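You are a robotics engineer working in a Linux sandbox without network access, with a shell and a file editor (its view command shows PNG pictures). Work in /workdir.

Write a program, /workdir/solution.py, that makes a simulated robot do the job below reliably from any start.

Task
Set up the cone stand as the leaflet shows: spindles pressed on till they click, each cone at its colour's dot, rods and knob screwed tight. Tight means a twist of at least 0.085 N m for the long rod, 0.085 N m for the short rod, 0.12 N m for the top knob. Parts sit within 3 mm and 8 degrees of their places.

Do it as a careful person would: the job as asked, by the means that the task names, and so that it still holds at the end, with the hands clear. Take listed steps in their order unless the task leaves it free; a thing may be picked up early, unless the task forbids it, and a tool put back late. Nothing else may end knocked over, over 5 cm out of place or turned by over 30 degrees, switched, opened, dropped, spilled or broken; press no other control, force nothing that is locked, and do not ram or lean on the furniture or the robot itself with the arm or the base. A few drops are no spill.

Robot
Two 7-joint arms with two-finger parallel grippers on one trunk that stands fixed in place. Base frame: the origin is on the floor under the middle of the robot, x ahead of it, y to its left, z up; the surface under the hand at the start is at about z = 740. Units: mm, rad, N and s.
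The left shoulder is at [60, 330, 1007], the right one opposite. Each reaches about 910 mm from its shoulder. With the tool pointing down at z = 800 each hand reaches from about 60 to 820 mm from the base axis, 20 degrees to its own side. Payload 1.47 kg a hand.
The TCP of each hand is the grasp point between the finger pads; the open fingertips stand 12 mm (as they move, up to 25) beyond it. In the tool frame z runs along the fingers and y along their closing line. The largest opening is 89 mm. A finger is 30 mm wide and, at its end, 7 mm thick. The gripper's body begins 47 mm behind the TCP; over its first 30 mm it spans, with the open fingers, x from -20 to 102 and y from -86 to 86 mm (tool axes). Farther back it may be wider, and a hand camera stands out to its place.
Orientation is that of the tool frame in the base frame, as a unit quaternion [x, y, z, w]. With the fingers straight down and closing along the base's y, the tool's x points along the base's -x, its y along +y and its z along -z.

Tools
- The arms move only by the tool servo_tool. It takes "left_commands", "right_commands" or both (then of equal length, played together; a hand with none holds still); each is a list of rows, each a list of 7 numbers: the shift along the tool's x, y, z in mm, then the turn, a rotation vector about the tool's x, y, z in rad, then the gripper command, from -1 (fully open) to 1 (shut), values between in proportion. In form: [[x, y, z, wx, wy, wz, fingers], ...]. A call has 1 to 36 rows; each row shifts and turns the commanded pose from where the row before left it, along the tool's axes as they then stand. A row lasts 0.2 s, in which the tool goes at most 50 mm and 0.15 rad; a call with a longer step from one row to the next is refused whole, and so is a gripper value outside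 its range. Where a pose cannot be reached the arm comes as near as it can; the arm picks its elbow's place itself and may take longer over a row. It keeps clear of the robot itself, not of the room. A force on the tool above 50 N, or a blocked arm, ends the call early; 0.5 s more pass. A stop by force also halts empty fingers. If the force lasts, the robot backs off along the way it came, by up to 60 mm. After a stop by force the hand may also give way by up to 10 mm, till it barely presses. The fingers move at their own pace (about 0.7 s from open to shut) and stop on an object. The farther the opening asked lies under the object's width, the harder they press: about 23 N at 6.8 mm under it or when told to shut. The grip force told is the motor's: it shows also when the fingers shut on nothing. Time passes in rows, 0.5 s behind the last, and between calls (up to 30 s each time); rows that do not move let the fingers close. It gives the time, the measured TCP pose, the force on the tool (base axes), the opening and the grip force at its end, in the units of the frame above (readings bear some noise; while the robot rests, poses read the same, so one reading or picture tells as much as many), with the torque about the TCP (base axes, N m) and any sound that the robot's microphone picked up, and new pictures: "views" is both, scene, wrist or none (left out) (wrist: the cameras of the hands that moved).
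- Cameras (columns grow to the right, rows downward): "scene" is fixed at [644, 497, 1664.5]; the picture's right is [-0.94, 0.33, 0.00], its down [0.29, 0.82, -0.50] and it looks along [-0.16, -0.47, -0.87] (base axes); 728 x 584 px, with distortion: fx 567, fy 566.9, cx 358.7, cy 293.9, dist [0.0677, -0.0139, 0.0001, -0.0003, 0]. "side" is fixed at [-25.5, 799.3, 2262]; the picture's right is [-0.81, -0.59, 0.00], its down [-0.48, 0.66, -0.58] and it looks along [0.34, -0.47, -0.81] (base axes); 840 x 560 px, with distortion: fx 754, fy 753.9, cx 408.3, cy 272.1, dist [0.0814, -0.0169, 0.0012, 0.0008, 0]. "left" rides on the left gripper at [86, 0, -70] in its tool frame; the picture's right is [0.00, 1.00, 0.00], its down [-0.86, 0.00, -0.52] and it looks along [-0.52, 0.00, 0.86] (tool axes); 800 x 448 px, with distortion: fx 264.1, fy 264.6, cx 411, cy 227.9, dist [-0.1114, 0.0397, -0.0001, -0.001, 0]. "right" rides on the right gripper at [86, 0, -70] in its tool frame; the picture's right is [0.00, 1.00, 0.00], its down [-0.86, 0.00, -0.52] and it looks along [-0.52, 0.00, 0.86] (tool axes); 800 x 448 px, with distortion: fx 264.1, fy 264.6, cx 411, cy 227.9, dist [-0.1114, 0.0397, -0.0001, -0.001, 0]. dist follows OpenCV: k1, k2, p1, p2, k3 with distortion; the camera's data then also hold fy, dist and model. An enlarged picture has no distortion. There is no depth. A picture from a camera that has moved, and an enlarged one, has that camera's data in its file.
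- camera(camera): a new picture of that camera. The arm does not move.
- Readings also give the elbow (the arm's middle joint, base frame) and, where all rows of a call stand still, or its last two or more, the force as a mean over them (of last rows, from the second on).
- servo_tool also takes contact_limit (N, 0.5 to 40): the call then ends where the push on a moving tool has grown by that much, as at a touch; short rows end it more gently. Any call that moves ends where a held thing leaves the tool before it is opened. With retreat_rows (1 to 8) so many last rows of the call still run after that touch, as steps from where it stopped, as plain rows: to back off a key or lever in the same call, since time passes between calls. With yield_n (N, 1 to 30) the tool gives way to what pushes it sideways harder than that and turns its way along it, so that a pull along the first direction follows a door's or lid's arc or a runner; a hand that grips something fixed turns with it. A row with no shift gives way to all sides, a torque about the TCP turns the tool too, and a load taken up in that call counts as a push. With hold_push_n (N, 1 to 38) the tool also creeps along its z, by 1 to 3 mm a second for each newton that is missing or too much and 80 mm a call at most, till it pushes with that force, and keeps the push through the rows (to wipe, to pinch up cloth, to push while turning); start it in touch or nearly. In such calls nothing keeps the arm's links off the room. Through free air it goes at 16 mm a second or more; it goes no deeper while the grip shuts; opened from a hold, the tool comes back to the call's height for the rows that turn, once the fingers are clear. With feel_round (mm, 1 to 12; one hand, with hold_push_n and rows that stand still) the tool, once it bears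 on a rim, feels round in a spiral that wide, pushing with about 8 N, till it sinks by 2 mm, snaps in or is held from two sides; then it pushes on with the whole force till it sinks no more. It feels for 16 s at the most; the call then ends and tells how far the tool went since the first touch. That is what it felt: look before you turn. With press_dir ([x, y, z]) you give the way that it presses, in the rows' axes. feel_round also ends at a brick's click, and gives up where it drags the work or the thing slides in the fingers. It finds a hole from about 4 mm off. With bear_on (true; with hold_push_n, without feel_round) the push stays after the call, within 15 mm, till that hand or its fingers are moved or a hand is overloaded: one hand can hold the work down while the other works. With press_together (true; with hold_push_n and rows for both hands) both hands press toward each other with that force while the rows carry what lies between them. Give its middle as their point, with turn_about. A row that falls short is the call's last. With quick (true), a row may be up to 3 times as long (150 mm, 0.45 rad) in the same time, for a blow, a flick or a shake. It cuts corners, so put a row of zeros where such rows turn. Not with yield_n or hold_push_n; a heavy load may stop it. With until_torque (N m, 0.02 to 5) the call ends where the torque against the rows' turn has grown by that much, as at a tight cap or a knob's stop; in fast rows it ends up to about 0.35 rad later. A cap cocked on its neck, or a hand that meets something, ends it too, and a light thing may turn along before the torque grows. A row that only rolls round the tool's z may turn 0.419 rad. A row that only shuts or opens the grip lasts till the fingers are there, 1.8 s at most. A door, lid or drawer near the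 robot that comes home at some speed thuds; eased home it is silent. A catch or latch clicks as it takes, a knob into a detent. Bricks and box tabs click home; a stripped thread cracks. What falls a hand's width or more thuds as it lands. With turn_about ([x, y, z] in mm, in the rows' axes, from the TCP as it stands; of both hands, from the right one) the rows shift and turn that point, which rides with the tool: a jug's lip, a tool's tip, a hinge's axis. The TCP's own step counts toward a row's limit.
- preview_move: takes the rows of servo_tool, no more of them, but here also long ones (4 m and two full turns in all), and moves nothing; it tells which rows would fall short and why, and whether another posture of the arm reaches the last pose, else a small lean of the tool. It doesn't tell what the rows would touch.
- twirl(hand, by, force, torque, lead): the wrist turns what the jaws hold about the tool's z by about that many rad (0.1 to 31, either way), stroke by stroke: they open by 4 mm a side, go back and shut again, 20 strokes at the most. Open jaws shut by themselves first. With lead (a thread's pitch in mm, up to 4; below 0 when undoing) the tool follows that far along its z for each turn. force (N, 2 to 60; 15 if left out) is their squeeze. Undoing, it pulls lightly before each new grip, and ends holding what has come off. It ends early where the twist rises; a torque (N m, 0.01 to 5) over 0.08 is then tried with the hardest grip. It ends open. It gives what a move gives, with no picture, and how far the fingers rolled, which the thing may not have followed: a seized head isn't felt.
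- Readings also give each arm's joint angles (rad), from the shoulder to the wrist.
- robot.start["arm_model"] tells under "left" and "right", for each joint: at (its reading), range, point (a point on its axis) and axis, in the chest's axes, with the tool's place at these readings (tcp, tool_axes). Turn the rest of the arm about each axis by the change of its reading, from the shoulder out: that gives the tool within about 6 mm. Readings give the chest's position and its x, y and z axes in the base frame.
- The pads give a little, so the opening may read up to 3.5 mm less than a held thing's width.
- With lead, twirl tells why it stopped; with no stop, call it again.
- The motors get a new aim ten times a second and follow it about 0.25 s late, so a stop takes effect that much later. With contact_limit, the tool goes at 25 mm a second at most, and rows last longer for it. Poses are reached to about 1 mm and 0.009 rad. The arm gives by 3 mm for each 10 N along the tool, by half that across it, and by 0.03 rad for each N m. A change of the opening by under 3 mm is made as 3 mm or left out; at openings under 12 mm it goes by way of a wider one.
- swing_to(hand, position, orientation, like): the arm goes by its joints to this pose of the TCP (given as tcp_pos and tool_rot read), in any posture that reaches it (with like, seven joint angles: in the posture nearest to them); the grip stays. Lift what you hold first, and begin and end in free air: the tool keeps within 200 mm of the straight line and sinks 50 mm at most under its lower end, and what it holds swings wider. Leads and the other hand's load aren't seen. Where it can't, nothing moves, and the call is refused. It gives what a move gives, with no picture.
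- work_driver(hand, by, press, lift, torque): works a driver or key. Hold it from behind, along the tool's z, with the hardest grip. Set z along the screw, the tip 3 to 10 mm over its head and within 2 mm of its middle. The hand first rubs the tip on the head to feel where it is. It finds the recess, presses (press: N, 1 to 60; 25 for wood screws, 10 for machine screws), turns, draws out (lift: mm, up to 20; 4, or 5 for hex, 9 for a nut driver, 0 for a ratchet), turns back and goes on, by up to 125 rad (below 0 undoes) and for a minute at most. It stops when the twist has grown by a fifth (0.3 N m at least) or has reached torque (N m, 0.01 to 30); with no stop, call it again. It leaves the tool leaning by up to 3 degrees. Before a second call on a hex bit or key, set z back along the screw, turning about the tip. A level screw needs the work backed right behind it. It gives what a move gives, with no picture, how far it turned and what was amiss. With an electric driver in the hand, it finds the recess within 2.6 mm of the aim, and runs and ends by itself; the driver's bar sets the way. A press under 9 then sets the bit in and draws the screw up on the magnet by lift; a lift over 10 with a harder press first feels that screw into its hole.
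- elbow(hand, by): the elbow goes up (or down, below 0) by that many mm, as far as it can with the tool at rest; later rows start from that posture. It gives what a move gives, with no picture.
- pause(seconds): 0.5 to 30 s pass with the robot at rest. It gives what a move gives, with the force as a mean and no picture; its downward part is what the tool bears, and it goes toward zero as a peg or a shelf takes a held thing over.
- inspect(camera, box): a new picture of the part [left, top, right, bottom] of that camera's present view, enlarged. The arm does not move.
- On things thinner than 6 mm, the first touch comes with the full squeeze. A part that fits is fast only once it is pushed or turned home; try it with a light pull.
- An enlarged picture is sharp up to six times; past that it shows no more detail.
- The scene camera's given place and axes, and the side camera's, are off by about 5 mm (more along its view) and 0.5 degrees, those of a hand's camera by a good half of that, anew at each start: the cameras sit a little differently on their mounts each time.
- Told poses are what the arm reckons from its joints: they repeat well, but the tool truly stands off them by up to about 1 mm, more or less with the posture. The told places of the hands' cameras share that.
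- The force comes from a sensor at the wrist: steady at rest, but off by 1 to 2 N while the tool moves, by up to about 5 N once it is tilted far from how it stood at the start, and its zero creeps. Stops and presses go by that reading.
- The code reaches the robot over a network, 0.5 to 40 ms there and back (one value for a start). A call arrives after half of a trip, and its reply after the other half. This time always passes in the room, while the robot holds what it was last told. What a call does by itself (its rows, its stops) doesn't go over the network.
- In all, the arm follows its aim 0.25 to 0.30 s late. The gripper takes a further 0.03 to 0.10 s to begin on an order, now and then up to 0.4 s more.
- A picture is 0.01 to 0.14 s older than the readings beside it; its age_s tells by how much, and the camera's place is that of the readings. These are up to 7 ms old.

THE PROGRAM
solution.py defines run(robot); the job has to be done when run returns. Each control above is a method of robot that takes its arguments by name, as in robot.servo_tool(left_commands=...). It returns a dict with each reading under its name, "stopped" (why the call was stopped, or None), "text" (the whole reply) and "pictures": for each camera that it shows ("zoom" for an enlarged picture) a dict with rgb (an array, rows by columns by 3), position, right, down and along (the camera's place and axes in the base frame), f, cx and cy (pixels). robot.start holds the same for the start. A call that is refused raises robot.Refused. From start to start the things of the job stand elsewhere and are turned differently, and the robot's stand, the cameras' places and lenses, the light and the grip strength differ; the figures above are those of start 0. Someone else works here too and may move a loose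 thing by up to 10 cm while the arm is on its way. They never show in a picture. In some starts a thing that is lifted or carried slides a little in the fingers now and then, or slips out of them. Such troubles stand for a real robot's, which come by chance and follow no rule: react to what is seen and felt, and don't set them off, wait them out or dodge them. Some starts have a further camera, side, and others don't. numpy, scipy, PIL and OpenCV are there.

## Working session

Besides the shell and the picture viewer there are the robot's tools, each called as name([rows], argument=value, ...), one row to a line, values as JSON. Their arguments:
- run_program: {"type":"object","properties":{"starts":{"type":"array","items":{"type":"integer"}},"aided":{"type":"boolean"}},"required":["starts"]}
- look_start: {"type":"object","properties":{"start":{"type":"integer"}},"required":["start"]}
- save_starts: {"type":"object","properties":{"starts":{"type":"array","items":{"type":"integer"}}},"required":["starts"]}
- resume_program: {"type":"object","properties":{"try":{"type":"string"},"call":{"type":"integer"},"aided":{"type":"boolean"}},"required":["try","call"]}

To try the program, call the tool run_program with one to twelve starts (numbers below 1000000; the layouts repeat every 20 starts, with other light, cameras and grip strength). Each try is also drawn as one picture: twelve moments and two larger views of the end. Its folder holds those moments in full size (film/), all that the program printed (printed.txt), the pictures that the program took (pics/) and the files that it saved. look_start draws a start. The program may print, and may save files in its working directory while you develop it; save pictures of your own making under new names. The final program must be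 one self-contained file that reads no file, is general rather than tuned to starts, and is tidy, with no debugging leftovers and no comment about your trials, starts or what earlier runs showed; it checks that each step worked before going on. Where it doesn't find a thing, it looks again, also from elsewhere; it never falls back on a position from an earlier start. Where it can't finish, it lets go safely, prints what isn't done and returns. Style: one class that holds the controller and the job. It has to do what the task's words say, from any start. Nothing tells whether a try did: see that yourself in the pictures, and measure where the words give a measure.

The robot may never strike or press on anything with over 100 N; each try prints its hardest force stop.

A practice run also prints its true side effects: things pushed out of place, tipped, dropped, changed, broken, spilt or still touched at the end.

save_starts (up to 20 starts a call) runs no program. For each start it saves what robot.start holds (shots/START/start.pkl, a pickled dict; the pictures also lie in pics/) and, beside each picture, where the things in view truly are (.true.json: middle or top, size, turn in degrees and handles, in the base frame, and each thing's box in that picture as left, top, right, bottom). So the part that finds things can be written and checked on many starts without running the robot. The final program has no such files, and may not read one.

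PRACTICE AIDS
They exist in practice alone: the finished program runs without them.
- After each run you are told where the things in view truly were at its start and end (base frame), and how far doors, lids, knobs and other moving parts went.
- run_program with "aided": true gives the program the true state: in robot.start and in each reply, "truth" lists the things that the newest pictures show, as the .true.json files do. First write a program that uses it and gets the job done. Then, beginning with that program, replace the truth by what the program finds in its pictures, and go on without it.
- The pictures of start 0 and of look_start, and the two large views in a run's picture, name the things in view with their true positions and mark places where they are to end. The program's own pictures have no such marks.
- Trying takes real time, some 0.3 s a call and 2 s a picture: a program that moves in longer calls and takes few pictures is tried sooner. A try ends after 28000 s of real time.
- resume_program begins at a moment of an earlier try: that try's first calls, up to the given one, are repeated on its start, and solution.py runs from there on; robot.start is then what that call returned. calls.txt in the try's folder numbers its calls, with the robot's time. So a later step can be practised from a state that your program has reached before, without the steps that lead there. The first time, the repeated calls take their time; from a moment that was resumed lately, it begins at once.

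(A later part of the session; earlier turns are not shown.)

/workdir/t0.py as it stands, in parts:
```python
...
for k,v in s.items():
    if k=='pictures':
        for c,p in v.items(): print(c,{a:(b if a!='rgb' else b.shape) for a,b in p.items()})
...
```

View /workdir/pics/m0.png

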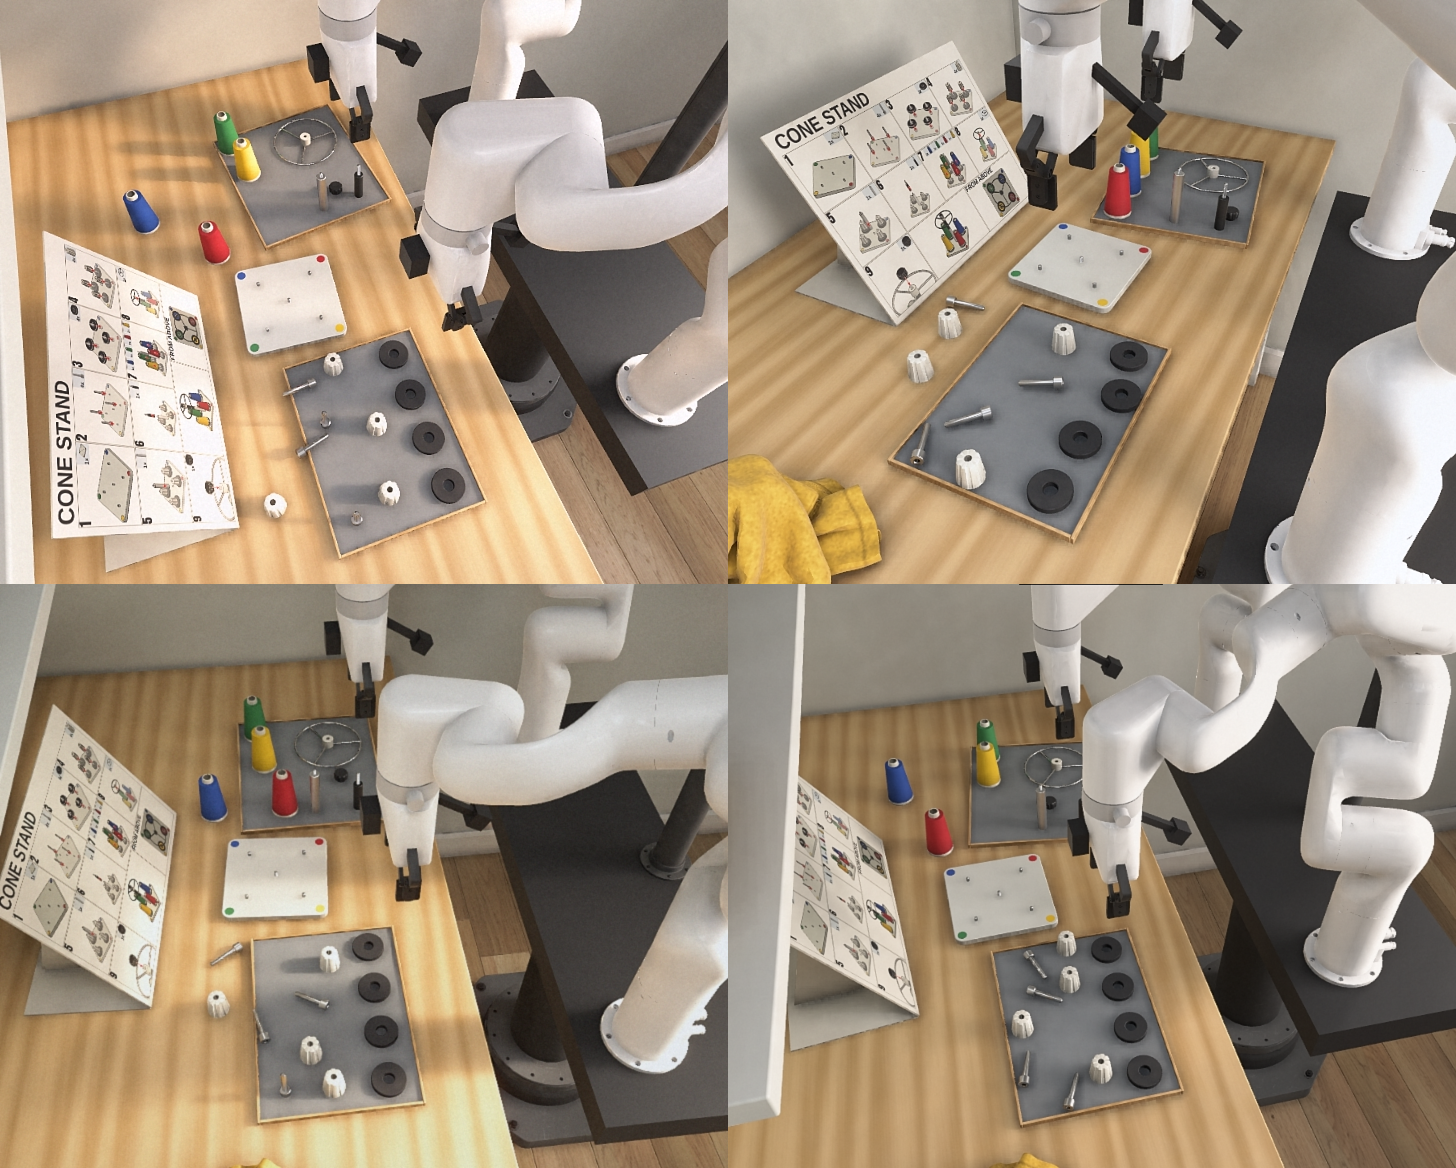

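View /workdir/pics/m4.png

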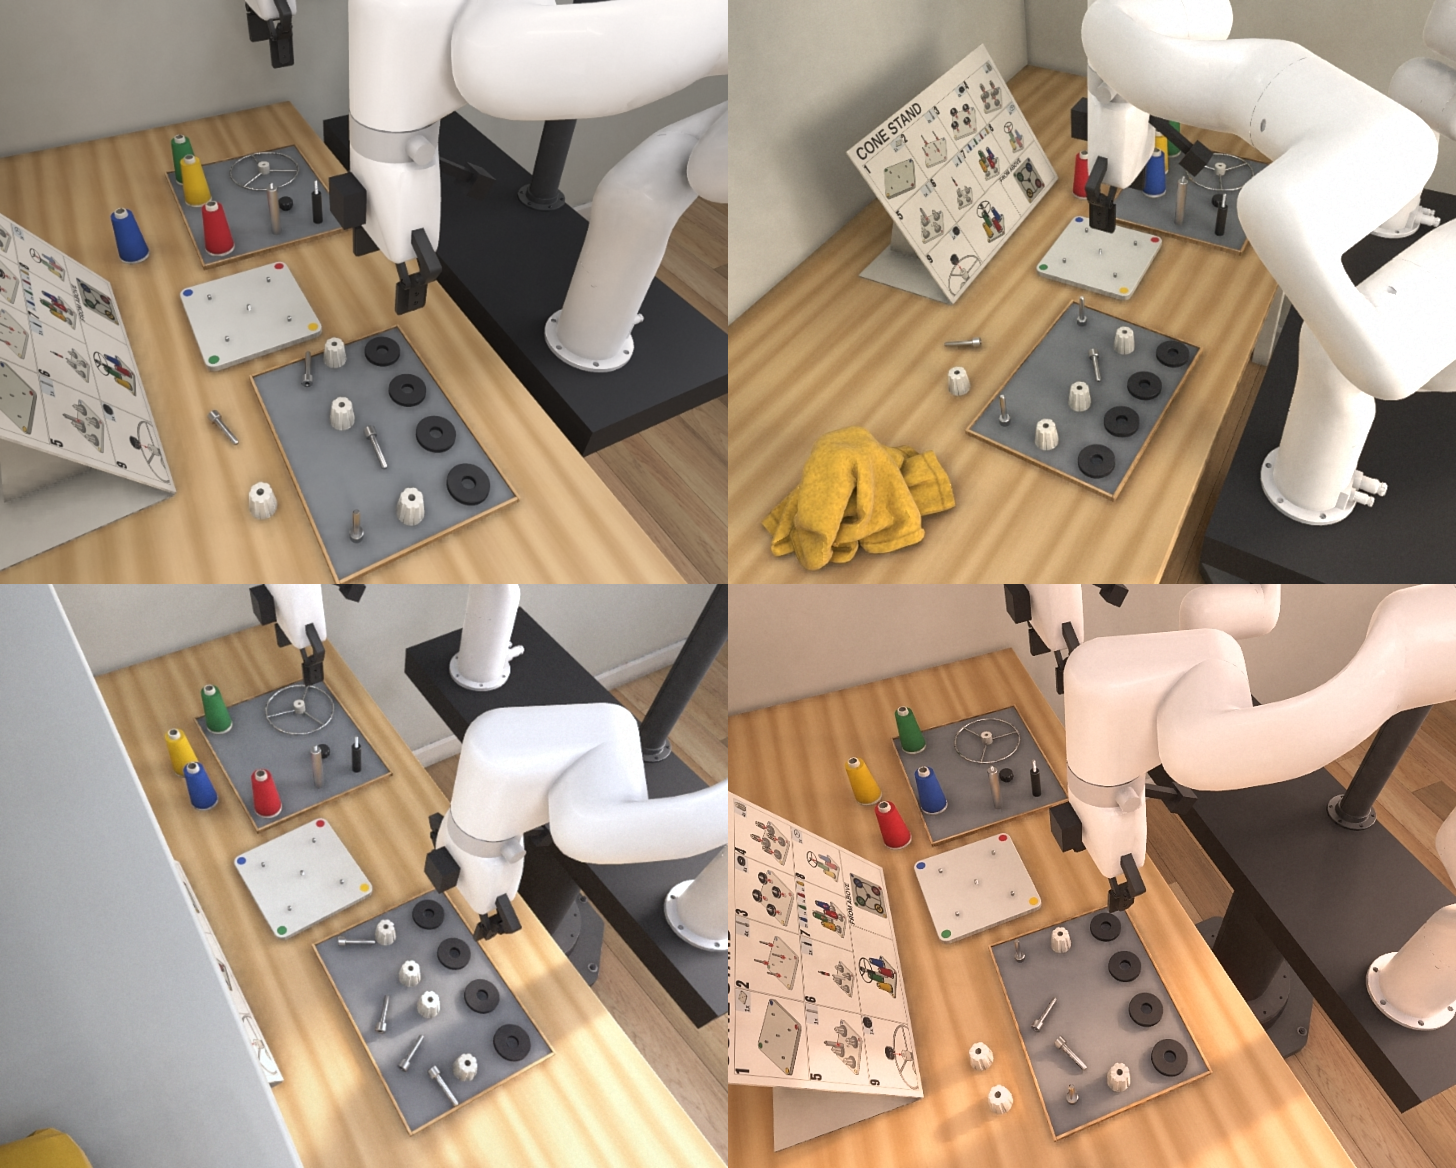

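View /workdir/pics/m8.png

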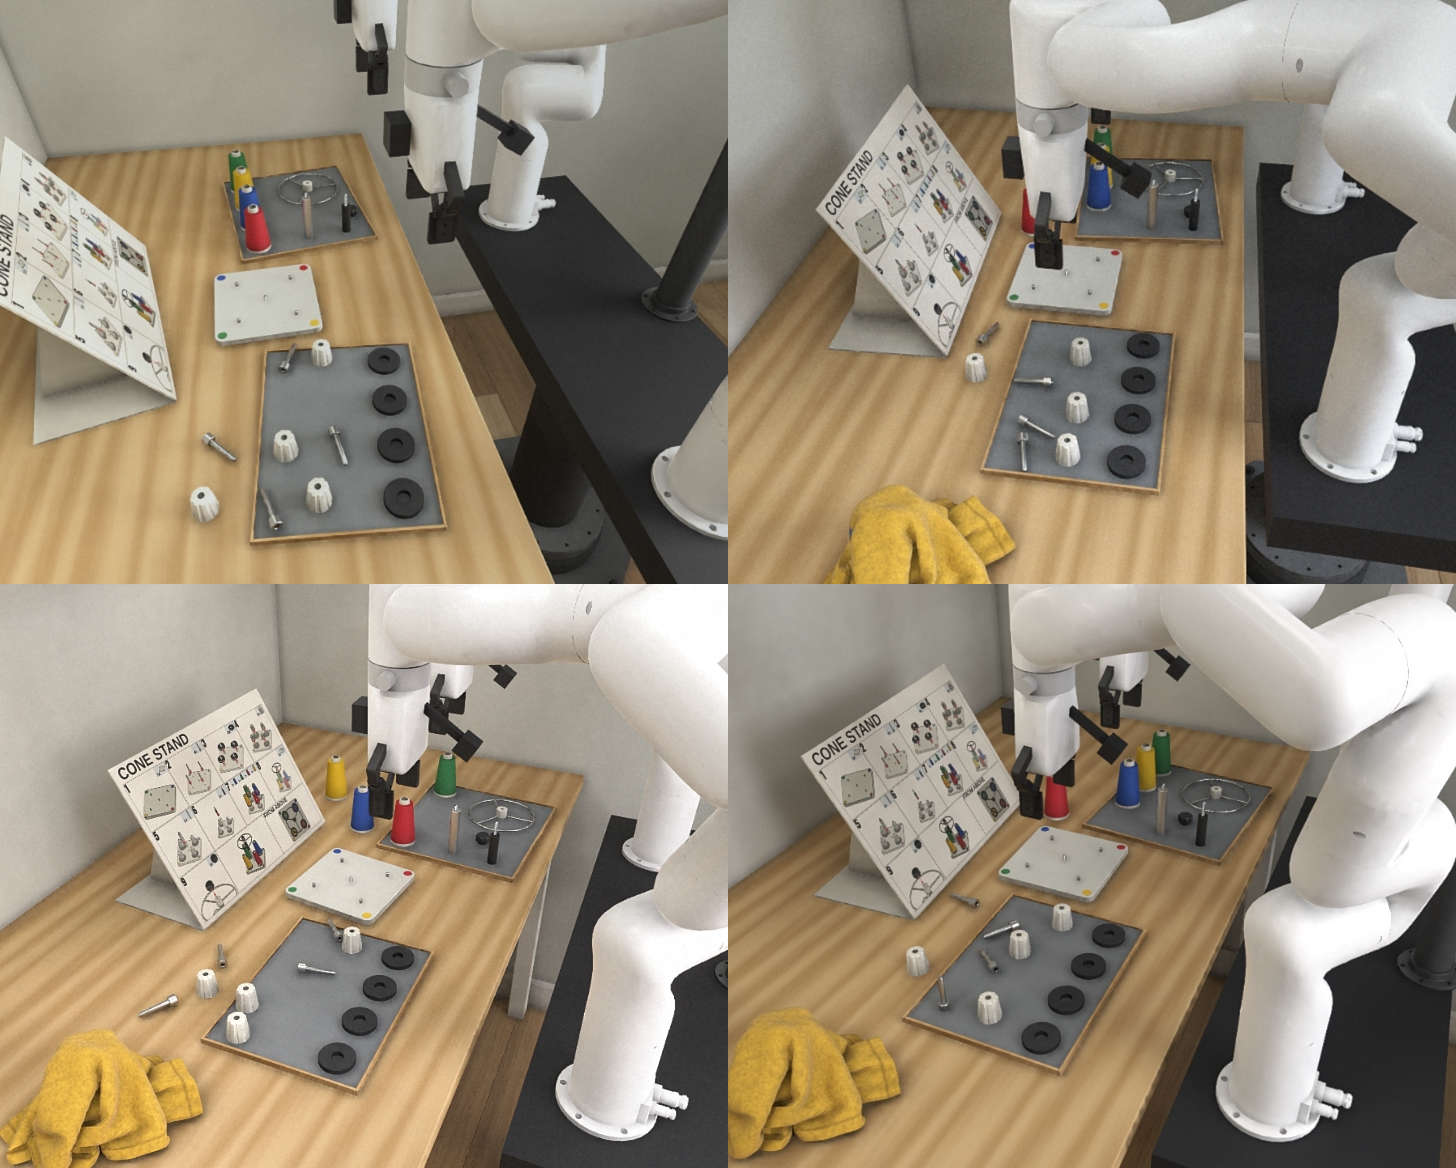

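View /workdir/pics/m12.png

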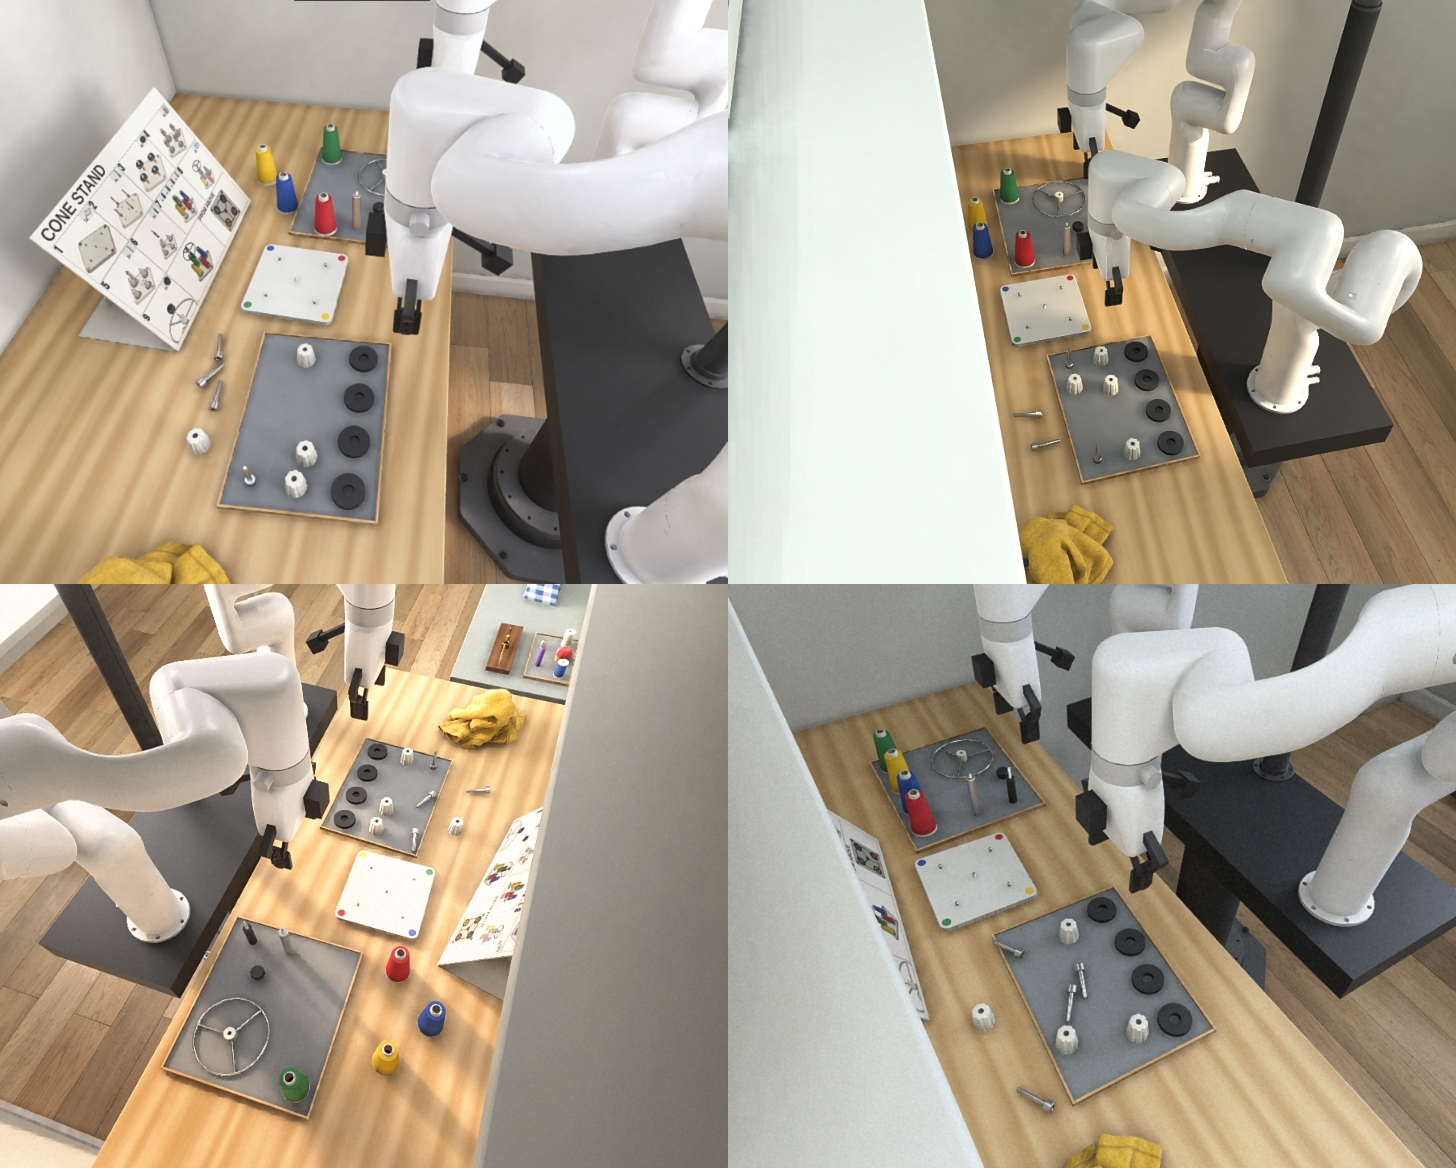

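View /workdir/pics/m16.png

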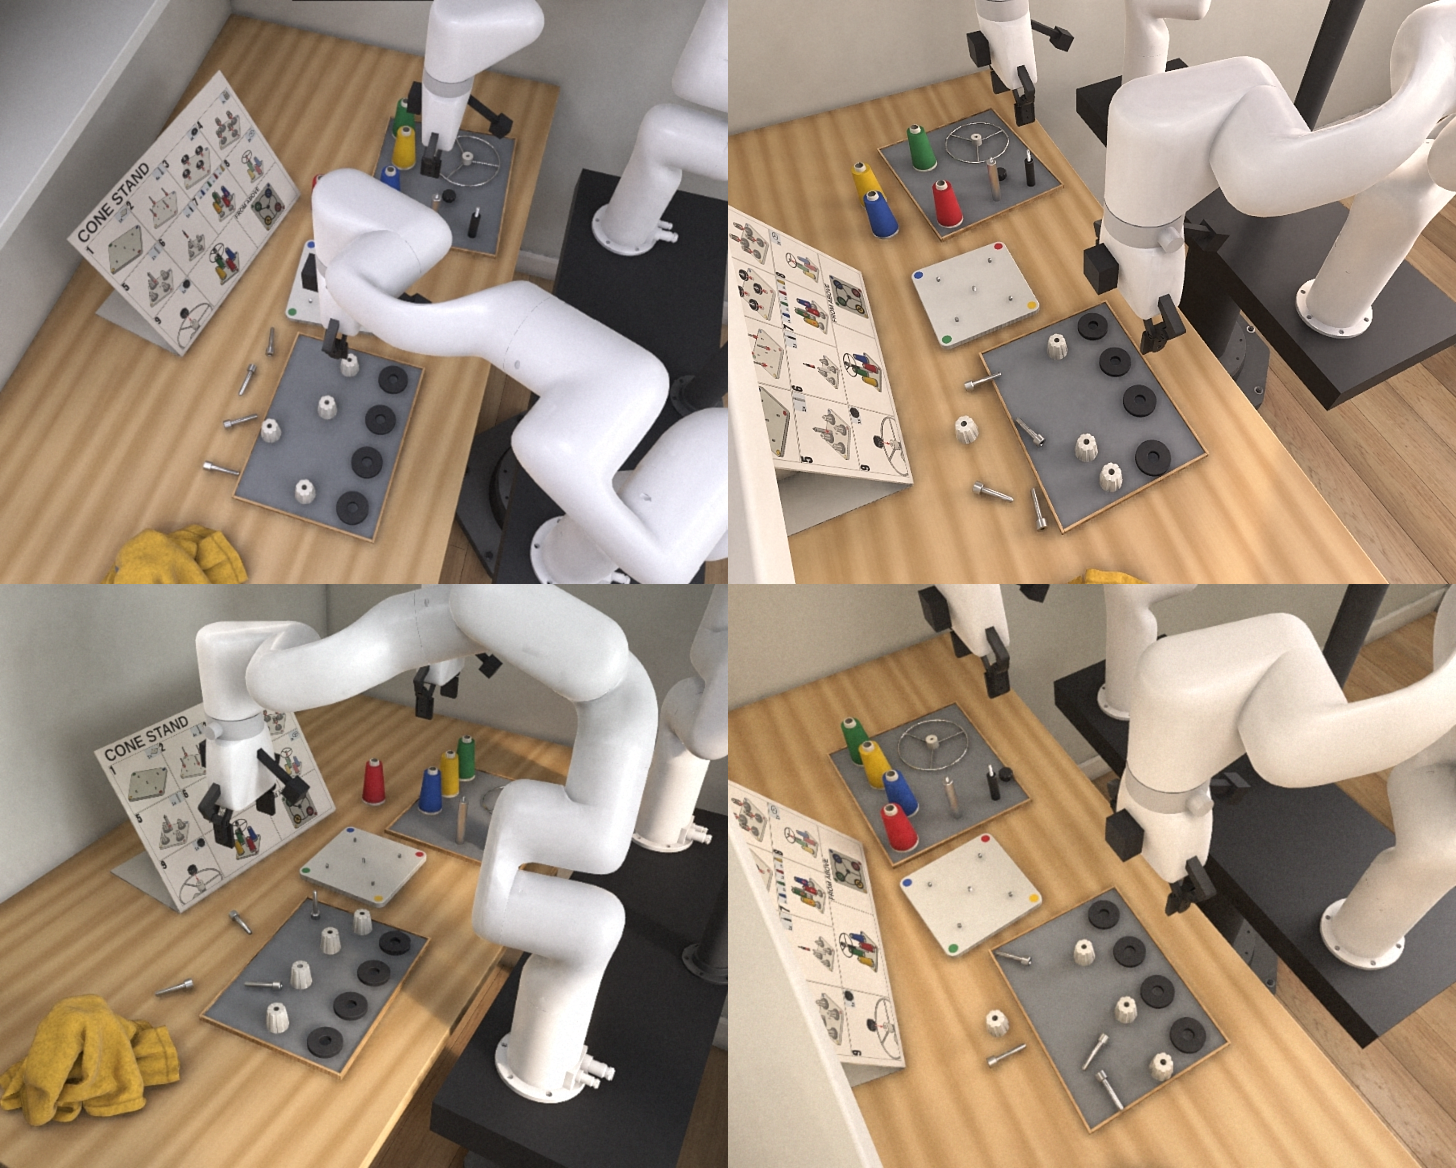

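```bash
cd /workdir; cat > t1.py <<'E'
import json,glob,pickle
for i in range(20):
    seen={}
    for f in glob.glob(f'shots/{i}/pics/*.true.json'):
        for t in json.load(open(f))['things']:
            seen[(t['name'],tuple(t['centre']))]=t
    s=pickle.load(open(f'shots/{i}/start.pkl','rb'))
    print(i, list(s['pictures']), s['left_tcp_pos'], s['right_tcp_pos'], s['chest position'], s['chest axes'][0], s['pictures']['left']['f'], s['pictures']['left']['rgb'].shape)
    out={}
    for k in sorted(seen):
        t=seen[k]; out.setdefault(k[0],[]).append('%d,%d,%d/%d/%d'%(*t['centre'],t['yaw'],t['tilt']))
    print('   ',' | '.join(f"{k.replace('thread ','').replace('cone ','')}: "+' '.join(v) for k,v in out.items() if 'pad' not in k and 'holder' not in k))
E
python3 t1.py
cat > solution.py <<'E'
import numpy as np
from PIL import Image
def run(robot):
    for n,box in enumerate([(30,35,310,330),(40,130,160,250),(100,60,220,180),(170,50,290,170),(80,180,200,300),(150,130,270,250),(190,120,310,240),(110,220,230,330),(270,215,430,320),(360,140,540,250),(160,280,360,500)]):
        r=robot.inspect(camera='scene',box=list(box))
        p=r['pictures']['zoom']
        print({k:(v if k!='rgb' else v.shape) for k,v in p.items()}, r['text'])
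E
```

```text
0 ['scene', 'right', 'left', 'side'] [427.7, 177.9, 1036.0] [433.9, -161.0, 1042.3] [-0.1, -0.1, 1007.1] [1.0, 0.0004, 0.0] 264.1 (448, 800, 3)
    blue cone: 819,-307,787/77/0 | spindle: 605,362,775/-90/0 635,233,753/-164/97 | stand base: 599,-34,752/-95/0 | green cone: 614,-452,793/95/0 | red cone: 702,-190,787/34/0 | guide ring: 454,-416,755/-83/0 | yellow cone: 594,-368,793/-83/0
1 ['scene', 'right', 'left', 'side'] [429.2, 173.8, 1029.2] [447.7, -207.2, 998.1] [-0.1, -0.0, 1006.9] [1.0, 0.0004, 0.0] 264.1 (448, 800, 3)
    blue cone: 524,-286,793/-82/0 | spindle: 492,322,752/109/95 521,375,752/1/95 | stand base: 504,-31,752/-93/0 | green cone: 545,-441,793/-82/0 | red cone: 514,-209,793/-82/0 | guide ring: 395,-413,755/-82/0 | yellow cone: 534,-363,793/-82/0
2 ['scene', 'right', 'left', 'side'] [421.9, 190.7, 1027.0] [432.2, -164.9, 1041.3] [-0.0, 0.0, 1007.1] [1.0, 0.0004, 0.0] 264.1 (448, 800, 3)
    blue cone: 706,-220,787/-30/0 | spindle: 605,362,775/-90/0 637,254,754/12/90 | stand base: 597,-41,752/-95/0 | green cone: 617,-432,793/-90/0 | red cone: 571,-211,793/40/0 | guide ring: 472,-385,755/-90/0 | yellow cone: 605,-338,793/-18/0
3 ['scene', 'right', 'left', 'side'] [463.5, 305.3, 986.5] [453.6, -91.8, 1000.3] [0.1, -0.1, 1007.1] [1.0, 0.0004, 0.0] 264.1 (448, 800, 3)
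    blue cone: 758,-251,787/-78/0 | spindle: 555,477,752/-49/95 614,427,752/-40/95 | stand base: 603,76,752/-89/0 | green cone: 566,-338,793/-98/0 | red cone: 694,-83,787/32/0 | guide ring: 428,-272,755/-98/0 | yellow cone: 576,-260,793/-98/0
4 ['scene', 'right', 'left', 'side'] [412.2, 339.5, 1021.5] [376.1, -109.0, 1079.9] [-0.0, -0.1, 1007.1] [1.0, 0.0, 0.0] 264.1 (448, 800, 3)
    blue cone: 643,-160,787/129/0 | spindle: 435,372,752/85/95 505,462,775/-90/0 | stand base: 507,65,752/-90/0 | green cone: 501,-345,793/-91/0 | red cone: 504,-111,793/-91/0 | guide ring: 356,-309,755/-116/0 | yellow cone: 502,-267,793/-91/0
5 ['scene', 'right', 'left', 'side'] [367.1, 282.5, 1089.0] [442.8, -134.0, 994.4] [-0.1, 0.1, 1007.0] [1.0, 0.0, 0.0] 264.1 (448, 800, 3)
    blue cone: 495,-231,793/5/0 | spindle: 482,411,775/-94/0 621,298,746/91/95 | stand base: 508,6,752/-90/0 | green cone: 517,-382,793/-90/0 | red cone: 622,-175,787/-23/0 | guide ring: 393,-348,755/80/0 | yellow cone: 517,-304,793/-90/0
6 ['scene', 'right', 'left', 'side'] [484.7, 224.1, 980.0] [491.6, -239.5, 1006.6] [-0.1, -0.0, 1006.9] [1.0, 0.0004, 0.0] 264.1 (448, 800, 3)
    blue cone: 697,-273,787/-51/0 | spindle: 574,370,752/30/95 590,309,752/-84/95 | stand base: 606,-35,752/-87/0 | green cone: 606,-432,793/-89/0 | red cone: 601,-199,793/-89/0 | guide ring: 447,-397,755/-39/0 | yellow cone: 700,-362,787/-101/0
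7 ['scene', 'right', 'left', 'side'] [488.8, 113.0, 1031.5] [411.5, -210.7, 1083.2] [0.0, 0.1, 1007.0] [1.0, 0.0004, 0.0] 264.1 (448, 800, 3)
    blue cone: 621,-350,793/-10/0 | spindle: 577,209,752/111/95 600,265,775/-93/0 | stand base: 607,-135,752/-90/0 | green cone: 612,-530,793/-90/0 | red cone: 706,-300,787/178/0 | guide ring: 467,-482,755/-90/0 | yellow cone: 730,-431,787/-12/0
8 ['scene', 'right', 'left', 'side'] [381.0, 89.9, 1058.0] [381.0, -262.9, 1089.0] [-0.0, -0.0, 1007.2] [1.0, 0.0004, 0.0] 264.1 (448, 800, 3)
    blue cone: 609,-386,793/-83/0 | spindle: 514,189,752/165/95 613,260,752/-161/95 | stand base: 596,-135,752/-89/0 | green cone: 627,-541,793/-83/0 | red cone: 600,-308,793/-83/0 | guide ring: 478,-511,755/-83/0 | yellow cone: 618,-463,793/-83/0
9 ['scene', 'right', 'left', 'side'] [453.9, 338.6, 1058.2] [454.4, -87.3, 1032.1] [-0.1, 0.1, 1007.1] [1.0, 0.0004, 0.0] 264.1 (448, 800, 3)
    blue cone: 485,-233,793/-85/0 | spindle: 485,372,752/157/95 495,419,752/104/95 | stand base: 507,15,752/-90/0 | green cone: 500,-388,793/-85/0 | red cone: 598,-136,787/-106/0 | guide ring: 351,-355,755/-85/0 | yellow cone: 493,-311,793/-85/0
10 ['scene', 'right', 'left', 'side'] [400.5, 231.0, 1072.0] [443.2, -132.9, 1038.5] [0.0, -0.1, 1007.0] [1.0, 0.0, 0.0] 264.1 (448, 800, 3)
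    blue cone: 627,-203,787/-114/0 | spindle: 670,279,746/13/95 691,420,746/123/95 | stand base: 560,10,752/-97/0 | green cone: 516,-411,793/-93/0 | red cone: 529,-177,793/-93/0 | guide ring: 373,-356,755/-93/0 | yellow cone: 735,-309,787/84/0
11 ['scene', 'right', 'left', 'side'] [426.5, 178.1, 1010.9] [444.1, -130.5, 1008.7] [0.0, -0.1, 1007.2] [1.0, 0.0, 0.0] 264.1 (448, 800, 3)
    blue cone: 483,-282,793/-95/0 | spindle: 497,255,752/-36/95 505,362,775/-90/0 | stand base: 507,-35,752/-90/0 | green cone: 471,-437,793/-95/0 | red cone: 599,-192,787/64/0 | guide ring: 330,-379,755/-95/0 | yellow cone: 477,-359,793/-95/0
12 ['scene', 'right', 'left', 'side'] [435.7, 155.8, 1044.4] [405.6, -222.4, 1058.5] [-0.1, 0.3, 1006.9] [1.0, 0.0004, 0.0] 264.1 (448, 800, 3)
    blue cone: 728,-313,787/133/0 | spindle: 644,314,775/-88/0 741,178,746/-19/95 | stand base: 659,-87,752/-93/0 | green cone: 656,-497,793/-92/0 | red cone: 629,-251,793/36/0 | guide ring: 513,-445,755/-92/0 | yellow cone: 797,-404,787/168/0
13 ['scene', 'right', 'left', 'side'] [409.4, 216.6, 1034.6] [382.7, -83.6, 1085.0] [0.1, 0.0, 1006.9] [1.0, 0.0, 0.0] 264.1 (448, 800, 3)
    blue cone: 611,-202,787/-96/0 | spindle: 470,419,775/-88/0 561,361,746/120/95 | stand base: 499,16,752/-89/0 | green cone: 517,-382,793/-90/0 | red cone: 517,-148,793/-90/0 | guide ring: 392,-349,755/165/0 | yellow cone: 611,-294,787/118/0
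14 ['scene', 'right', 'left', 'side'] [384.9, 70.9, 1084.1] [381.5, -261.2, 1086.2] [-0.0, 0.0, 1007.0] [1.0, 0.0004, 0.0] 264.1 (448, 800, 3)
    blue cone: 660,-363,787/-176/0 | spindle: 499,263,775/-91/0 623,227,746/132/95 | stand base: 498,-125,752/-88/0 | green cone: 465,-547,793/-88/0 | red cone: 572,-284,787/-101/0 | guide ring: 318,-505,755/-88/0 | yellow cone: 601,-453,787/-165/0
15 ['scene', 'right', 'left', 'side'] [476.4, 241.9, 1000.2] [447.9, -116.7, 992.1] [0.0, 0.1, 1007.0] [1.0, 0.0004, 0.0] 264.1 (448, 800, 3)
    blue cone: 625,-281,793/-91/0 | spindle: 576,273,752/-13/95 687,369,746/8/95 | stand base: 598,-41,752/-94/0 | green cone: 622,-437,793/-91/0 | red cone: 630,-217,793/-90/0 | guide ring: 478,-387,755/-91/0 | yellow cone: 624,-359,793/-91/0
16 ['scene', 'right', 'left', 'side'] [462.7, 203.8, 1060.2] [428.2, -175.3, 1015.7] [0.2, -0.0, 1007.0] [1.0, 0.0004, 0.0] 264.1 (448, 800, 3)
    blue cone: 525,-256,793/151/0 | spindle: 629,366,746/118/95 631,277,746/151/95 | stand base: 551,-30,752/-84/0 | green cone: 546,-440,793/-86/0 | red cone: 647,-200,787/-92/0 | guide ring: 398,-404,755/-86/0 | yellow cone: 524,-365,793/109/0
17 ['scene', 'right', 'left', 'side'] [492.4, 337.6, 1021.4] [440.9, -137.3, 992.5] [-0.2, -0.1, 1006.9] [1.0, 0.0, 0.0] 264.1 (448, 800, 3)
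    blue cone: 704,-212,787/-37/0 | spindle: 663,407,746/-33/95 709,360,746/67/95 | stand base: 607,15,752/-90/0 | green cone: 578,-356,793/-138/0 | red cone: 585,-177,793/-84/0 | guide ring: 454,-373,755/-79/0 | yellow cone: 704,-298,787/157/0
18 ['scene', 'right', 'left', 'side'] [541.4, 339.3, 991.2] [451.4, -101.6, 1023.0] [-0.0, 0.2, 1006.8] [1.0, 0.0, 0.0] 264.1 (448, 800, 3)
    blue cone: 484,-177,793/-91/0 | spindle: 478,412,752/21/95 595,483,746/118/95 | stand base: 503,62,752/-91/0 | green cone: 480,-333,793/-91/0 | red cone: 605,-156,787/34/0 | guide ring: 336,-282,755/-91/0 | yellow cone: 482,-255,793/-91/0
19 ['scene', 'right', 'left', 'side'] [414.9, 204.6, 1058.3] [424.8, -183.3, 1078.4] [-0.0, -0.0, 1007.1] [1.0, 0.0004, 0.0] 264.1 (448, 800, 3)
    blue cone: 576,-306,793/178/0 | spindle: 529,264,752/89/95 539,322,754/85/90 | stand base: 556,-77,752/-86/0 | green cone: 589,-465,793/179/0 | red cone: 607,-237,793/-90/0 | guide ring: 464,-425,755/-90/0 | yellow cone: 583,-392,793/-178/0
```

run_program(starts=[1], aided=true)

```text
start 1: the program ran to its end; ended at 1 s after 11 calls; force stops 0; side effects: none; picture: runs/002_start1/film.png
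truly, at the start (base frame, mm): cone stand base middle [504.0, -31.0, 752.0], turned -93.0 degrees; cone pad middle [354.0, 370.0, 750.0], turned -90.0 degrees; cone holder middle [446.0, 389.0, 763.0], turned -126.0 degrees; yellow thread cone middle [534.0, -363.0, 793.0], turned -82.0 degrees; cone pad middle [354.0, 292.0, 750.0], turned -90.0 degrees; cone holder middle [598.0, 275.0, 757.0], turned -140.0 degrees; red thread cone middle [514.0, -209.0, 793.0], turned -82.0 degrees; cone pad middle [336.0, 207.0, 750.0], turned 85.0 degrees; cone holder middle [611.0, 187.0, 757.0], turned 45.0 degrees; green thread cone middle [545.0, -441.0, 793.0], turned -82.0 degrees; cone pad middle [354.0, 136.0, 750.0], turned -90.0 degrees; cone holder middle [445.0, 153.0, 763.0], turned 100.0 degrees; blue thread cone middle [524.0, -286.0, 793.0], turned -82.0 degrees; thread guide ring middle [395.0, -413.0, 755.0], turned -82.0 degrees; cone spindle middle [521.0, 375.0, 752.0], turned 1.0 degrees; cone spindle middle [492.0, 322.0, 752.0], turned 109.0 degrees
truly, at the end (base frame, mm): cone stand base middle [504.0, -31.0, 752.0], turned -93.0 degrees; cone pad middle [354.0, 370.0, 750.0], turned -90.0 degrees; cone holder middle [446.0, 389.0, 763.0], turned -126.0 degrees; yellow thread cone middle [534.0, -363.0, 793.0], turned -82.0 degrees; cone pad middle [354.0, 292.0, 750.0], turned -90.0 degrees; cone holder middle [598.0, 275.0, 757.0], turned -140.0 degrees; red thread cone middle [514.0, -209.0, 793.0], turned -82.0 degrees; cone pad middle [336.0, 207.0, 750.0], turned 85.0 degrees; cone holder middle [611.0, 187.0, 757.0], turned 45.0 degrees; green thread cone middle [545.0, -441.0, 793.0], turned -82.0 degrees; cone pad middle [354.0,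 136.0, 750.0], turned -90.0 degrees; cone holder middle [445.0, 153.0, 763.0], turned 100.0 degrees; blue thread cone middle [524.0, -286.0, 793.0], turned -82.0 degrees; thread guide ring middle [395.0, -413.0, 755.0], turned -82.0 degrees; cone spindle middle [521.0, 375.0, 752.0], turned 1.0 degrees; cone spindle middle [492.0, 322.0, 752.0], turned 109.0 degrees
.054, 'rgb': (581, 728, 3)} 4.89 times; it has an f, cx and cy of its own
{'position': array([ 141.6,  734.3, 1378.6]), 'right': array([-0.9114, -0.4116,  0.    ]), 'down': array([-0.2599,  0.5755, -0.7754]), 'along': array([ 0.3192, -0.7067, -0.6314]), 'f': 3172.3, 'cx': 989.3, 'cy': 1183.7, 'age_s': 0.038, 'rgb': (581, 728, 3)} 4.90 times; it has an f, cx and cy of its own
{'position': array([ 141.6,  734.3, 1378.6]), 'right': array([-0.9114, -0.4116,  0.    ]), 'down': array([-0.2599,  0.5755, -0.7754]), 'along': array([ 0.3192, -0.7067, -0.6314]), 'f': 3153.2, 'cx': 1418.9, 'cy': 551.4, 'age_s': 0.044, 'rgb': (581, 728, 3)} 4.87 times; it has an f, cx and cy of its own
{'position': array([ 141.6,  734.3, 1378.6]), 'right': array([-0.9114, -0.4116,  0.    ]), 'down': array([-0.2599,  0.5755, -0.7754]), 'along': array([ 0.3192, -0.7067, -0.6314]), 'f': 3149.0, 'cx': 1082.3, 'cy': 793.0, 'age_s': 0.051, 'rgb': (581, 728, 3)} 4.86 times; it has an f, cx and cy of its own
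{'position': array([ 141.6,  734.3, 1378.6]), 'right': array([-0.9114, -0.4116,  0.    ]), 'down': array([-0.2599,  0.5755, -0.7754]), 'along': array([ 0.3192, -0.7067, -0.6314]), 'f': 3151.1, 'cx': 890.3, 'cy': 842.2, 'age_s': 0.024, 'rgb': (581, 728, 3)} 4.87 times; it has an f, cx and cy of its own
{'position': array([ 141.6,  734.3, 1378.6]), 'right': array([-0.9114, -0.4116,  0.    ]), 'down': array([-0.2599,  0.5755, -0.7754]), 'along': array([ 0.3192, -0.7067, -0.6314]), 'f': 3431.5, 'cx': 1356.6, 'cy': 390.3, 'age_s': 0.041, 'rgb': (581, 728, 3)} 5.30 times; it has an f, cx and cy of its own
{'position': array([ 141.6,  734.3, 1378.6]), 'right': array([-0.9114, -0.4116,  0.    ]), 'down': array([-0.2599,  0.5755, -0.7754]), 'along': array([ 0.3192, -0.7067, -0.6314]), 'f': 2948.3, 'cx': 403.4, 'cy': 410.7, 'age_s': 0.048, 'rgb': (581, 728, 3)} 4.55 times; it has an f, cx and cy of its own
{'position': array([ 141.6,  734.3, 1378.6]), 'right': array([-0.9114, -0.4116,  0.    ]), 'down': array([-0.2599,  0.5755, -0.7754]), 'along': array([ 0.3192, -0.7067, -0.6314]), 'f': 2631.1, 'cx': -5.3, 'cy': 690.9, 'age_s': 0.054, 'rgb': (581, 728, 3)} 4.06 times; it has an f, cx and cy of its own
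{'position': array([ 141.6,  734.3, 1378.6]), 'right': array([-0.9114, -0.4116,  0.    ]), 'down': array([-0.2599,  0.5755, -0.7754]), 'along': array([ 0.3192, -0.7067, -0.6314]), 'f': 1720.1, 'cx': 624.5, 'cy': 36.9, 'age_s': 0.038, 'rgb': (581, 728, 3)} 2.66 times; it has an f, cx and cy of its own
```

```bash
cd /workdir; ls runs/002_start1 runs/002_start1/*/; cat runs/002_start1/calls.txt; cat > mont.py <<'E'
import sys
from PIL import Image
def mont(files,out,cols=2,scale=1.0):
    ims=[Image.open(f).convert('RGB') for f in files]
    ims=[i.resize((int(i.width*scale),int(i.height*scale)),Image.LANCZOS) for i in ims]
    W=max(i.width for i in ims);H=max(i.height for i in ims)
    m=Image.new('RGB',(cols*W,((len(ims)+cols-1)//cols)*H))
    for j,i in enumerate(ims): m.paste(i,((j%cols)*W,(j//cols)*H))
    m.save(out)
if __name__=='__main__':
    mont(sys.argv[4:],sys.argv[1],int(sys.argv[2]),float(sys.argv[3]))
E
python3 mont.py pics/a.png 2 1 runs/002_start1/pics/00[2-5]*zoom*.png;  python3 mont.py pics/b.png 2 1 runs/002_start1/pics/00[6-9]*zoom*.png; python3 mont.py pics/c.png 3 1 runs/002_start1/pics/001*zoom*.png runs/002_start1/pics/01*zoom*.png
```

```text
runs/002_start1:
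calls.txt
film
film.png
pics
printed.txt
solution.py

runs/002_start1/film/:
00_0s.png
01_0s.png
02_0s.png
03_0s.png
04_0s.png
05_0s.png
06_1s.png
07_1s.png
08_1s.png
09_1s.png
10_1s.png
11_1s.png

runs/002_start1/pics/:
000_left.json
000_left.png
000_right.json
000_right.png
000_scene.json
000_scene.png
000_side.json
000_side.png
001_zoom.json
001_zoom.png
002_zoom.json
002_zoom.png
003_zoom.json
003_zoom.png
004_zoom.json
004_zoom.png
005_zoom.json
005_zoom.png
006_zoom.json
006_zoom.png
007_zoom.json
007_zoom.png
008_zoom.json
008_zoom.png
009_zoom.json
009_zoom.png
010_zoom.json
010_zoom.png
011_zoom.json
011_zoom.png
1 0.1 s inspect
2 0.2 s inspect
3 0.2 s inspect
4 0.3 s inspect
5 0.3 s inspect
6 0.4 s inspect
7 0.4 s inspect
8 0.5 s inspect
9 0.5 s inspect
10 0.5 s inspect
11 0.6 s inspect
```

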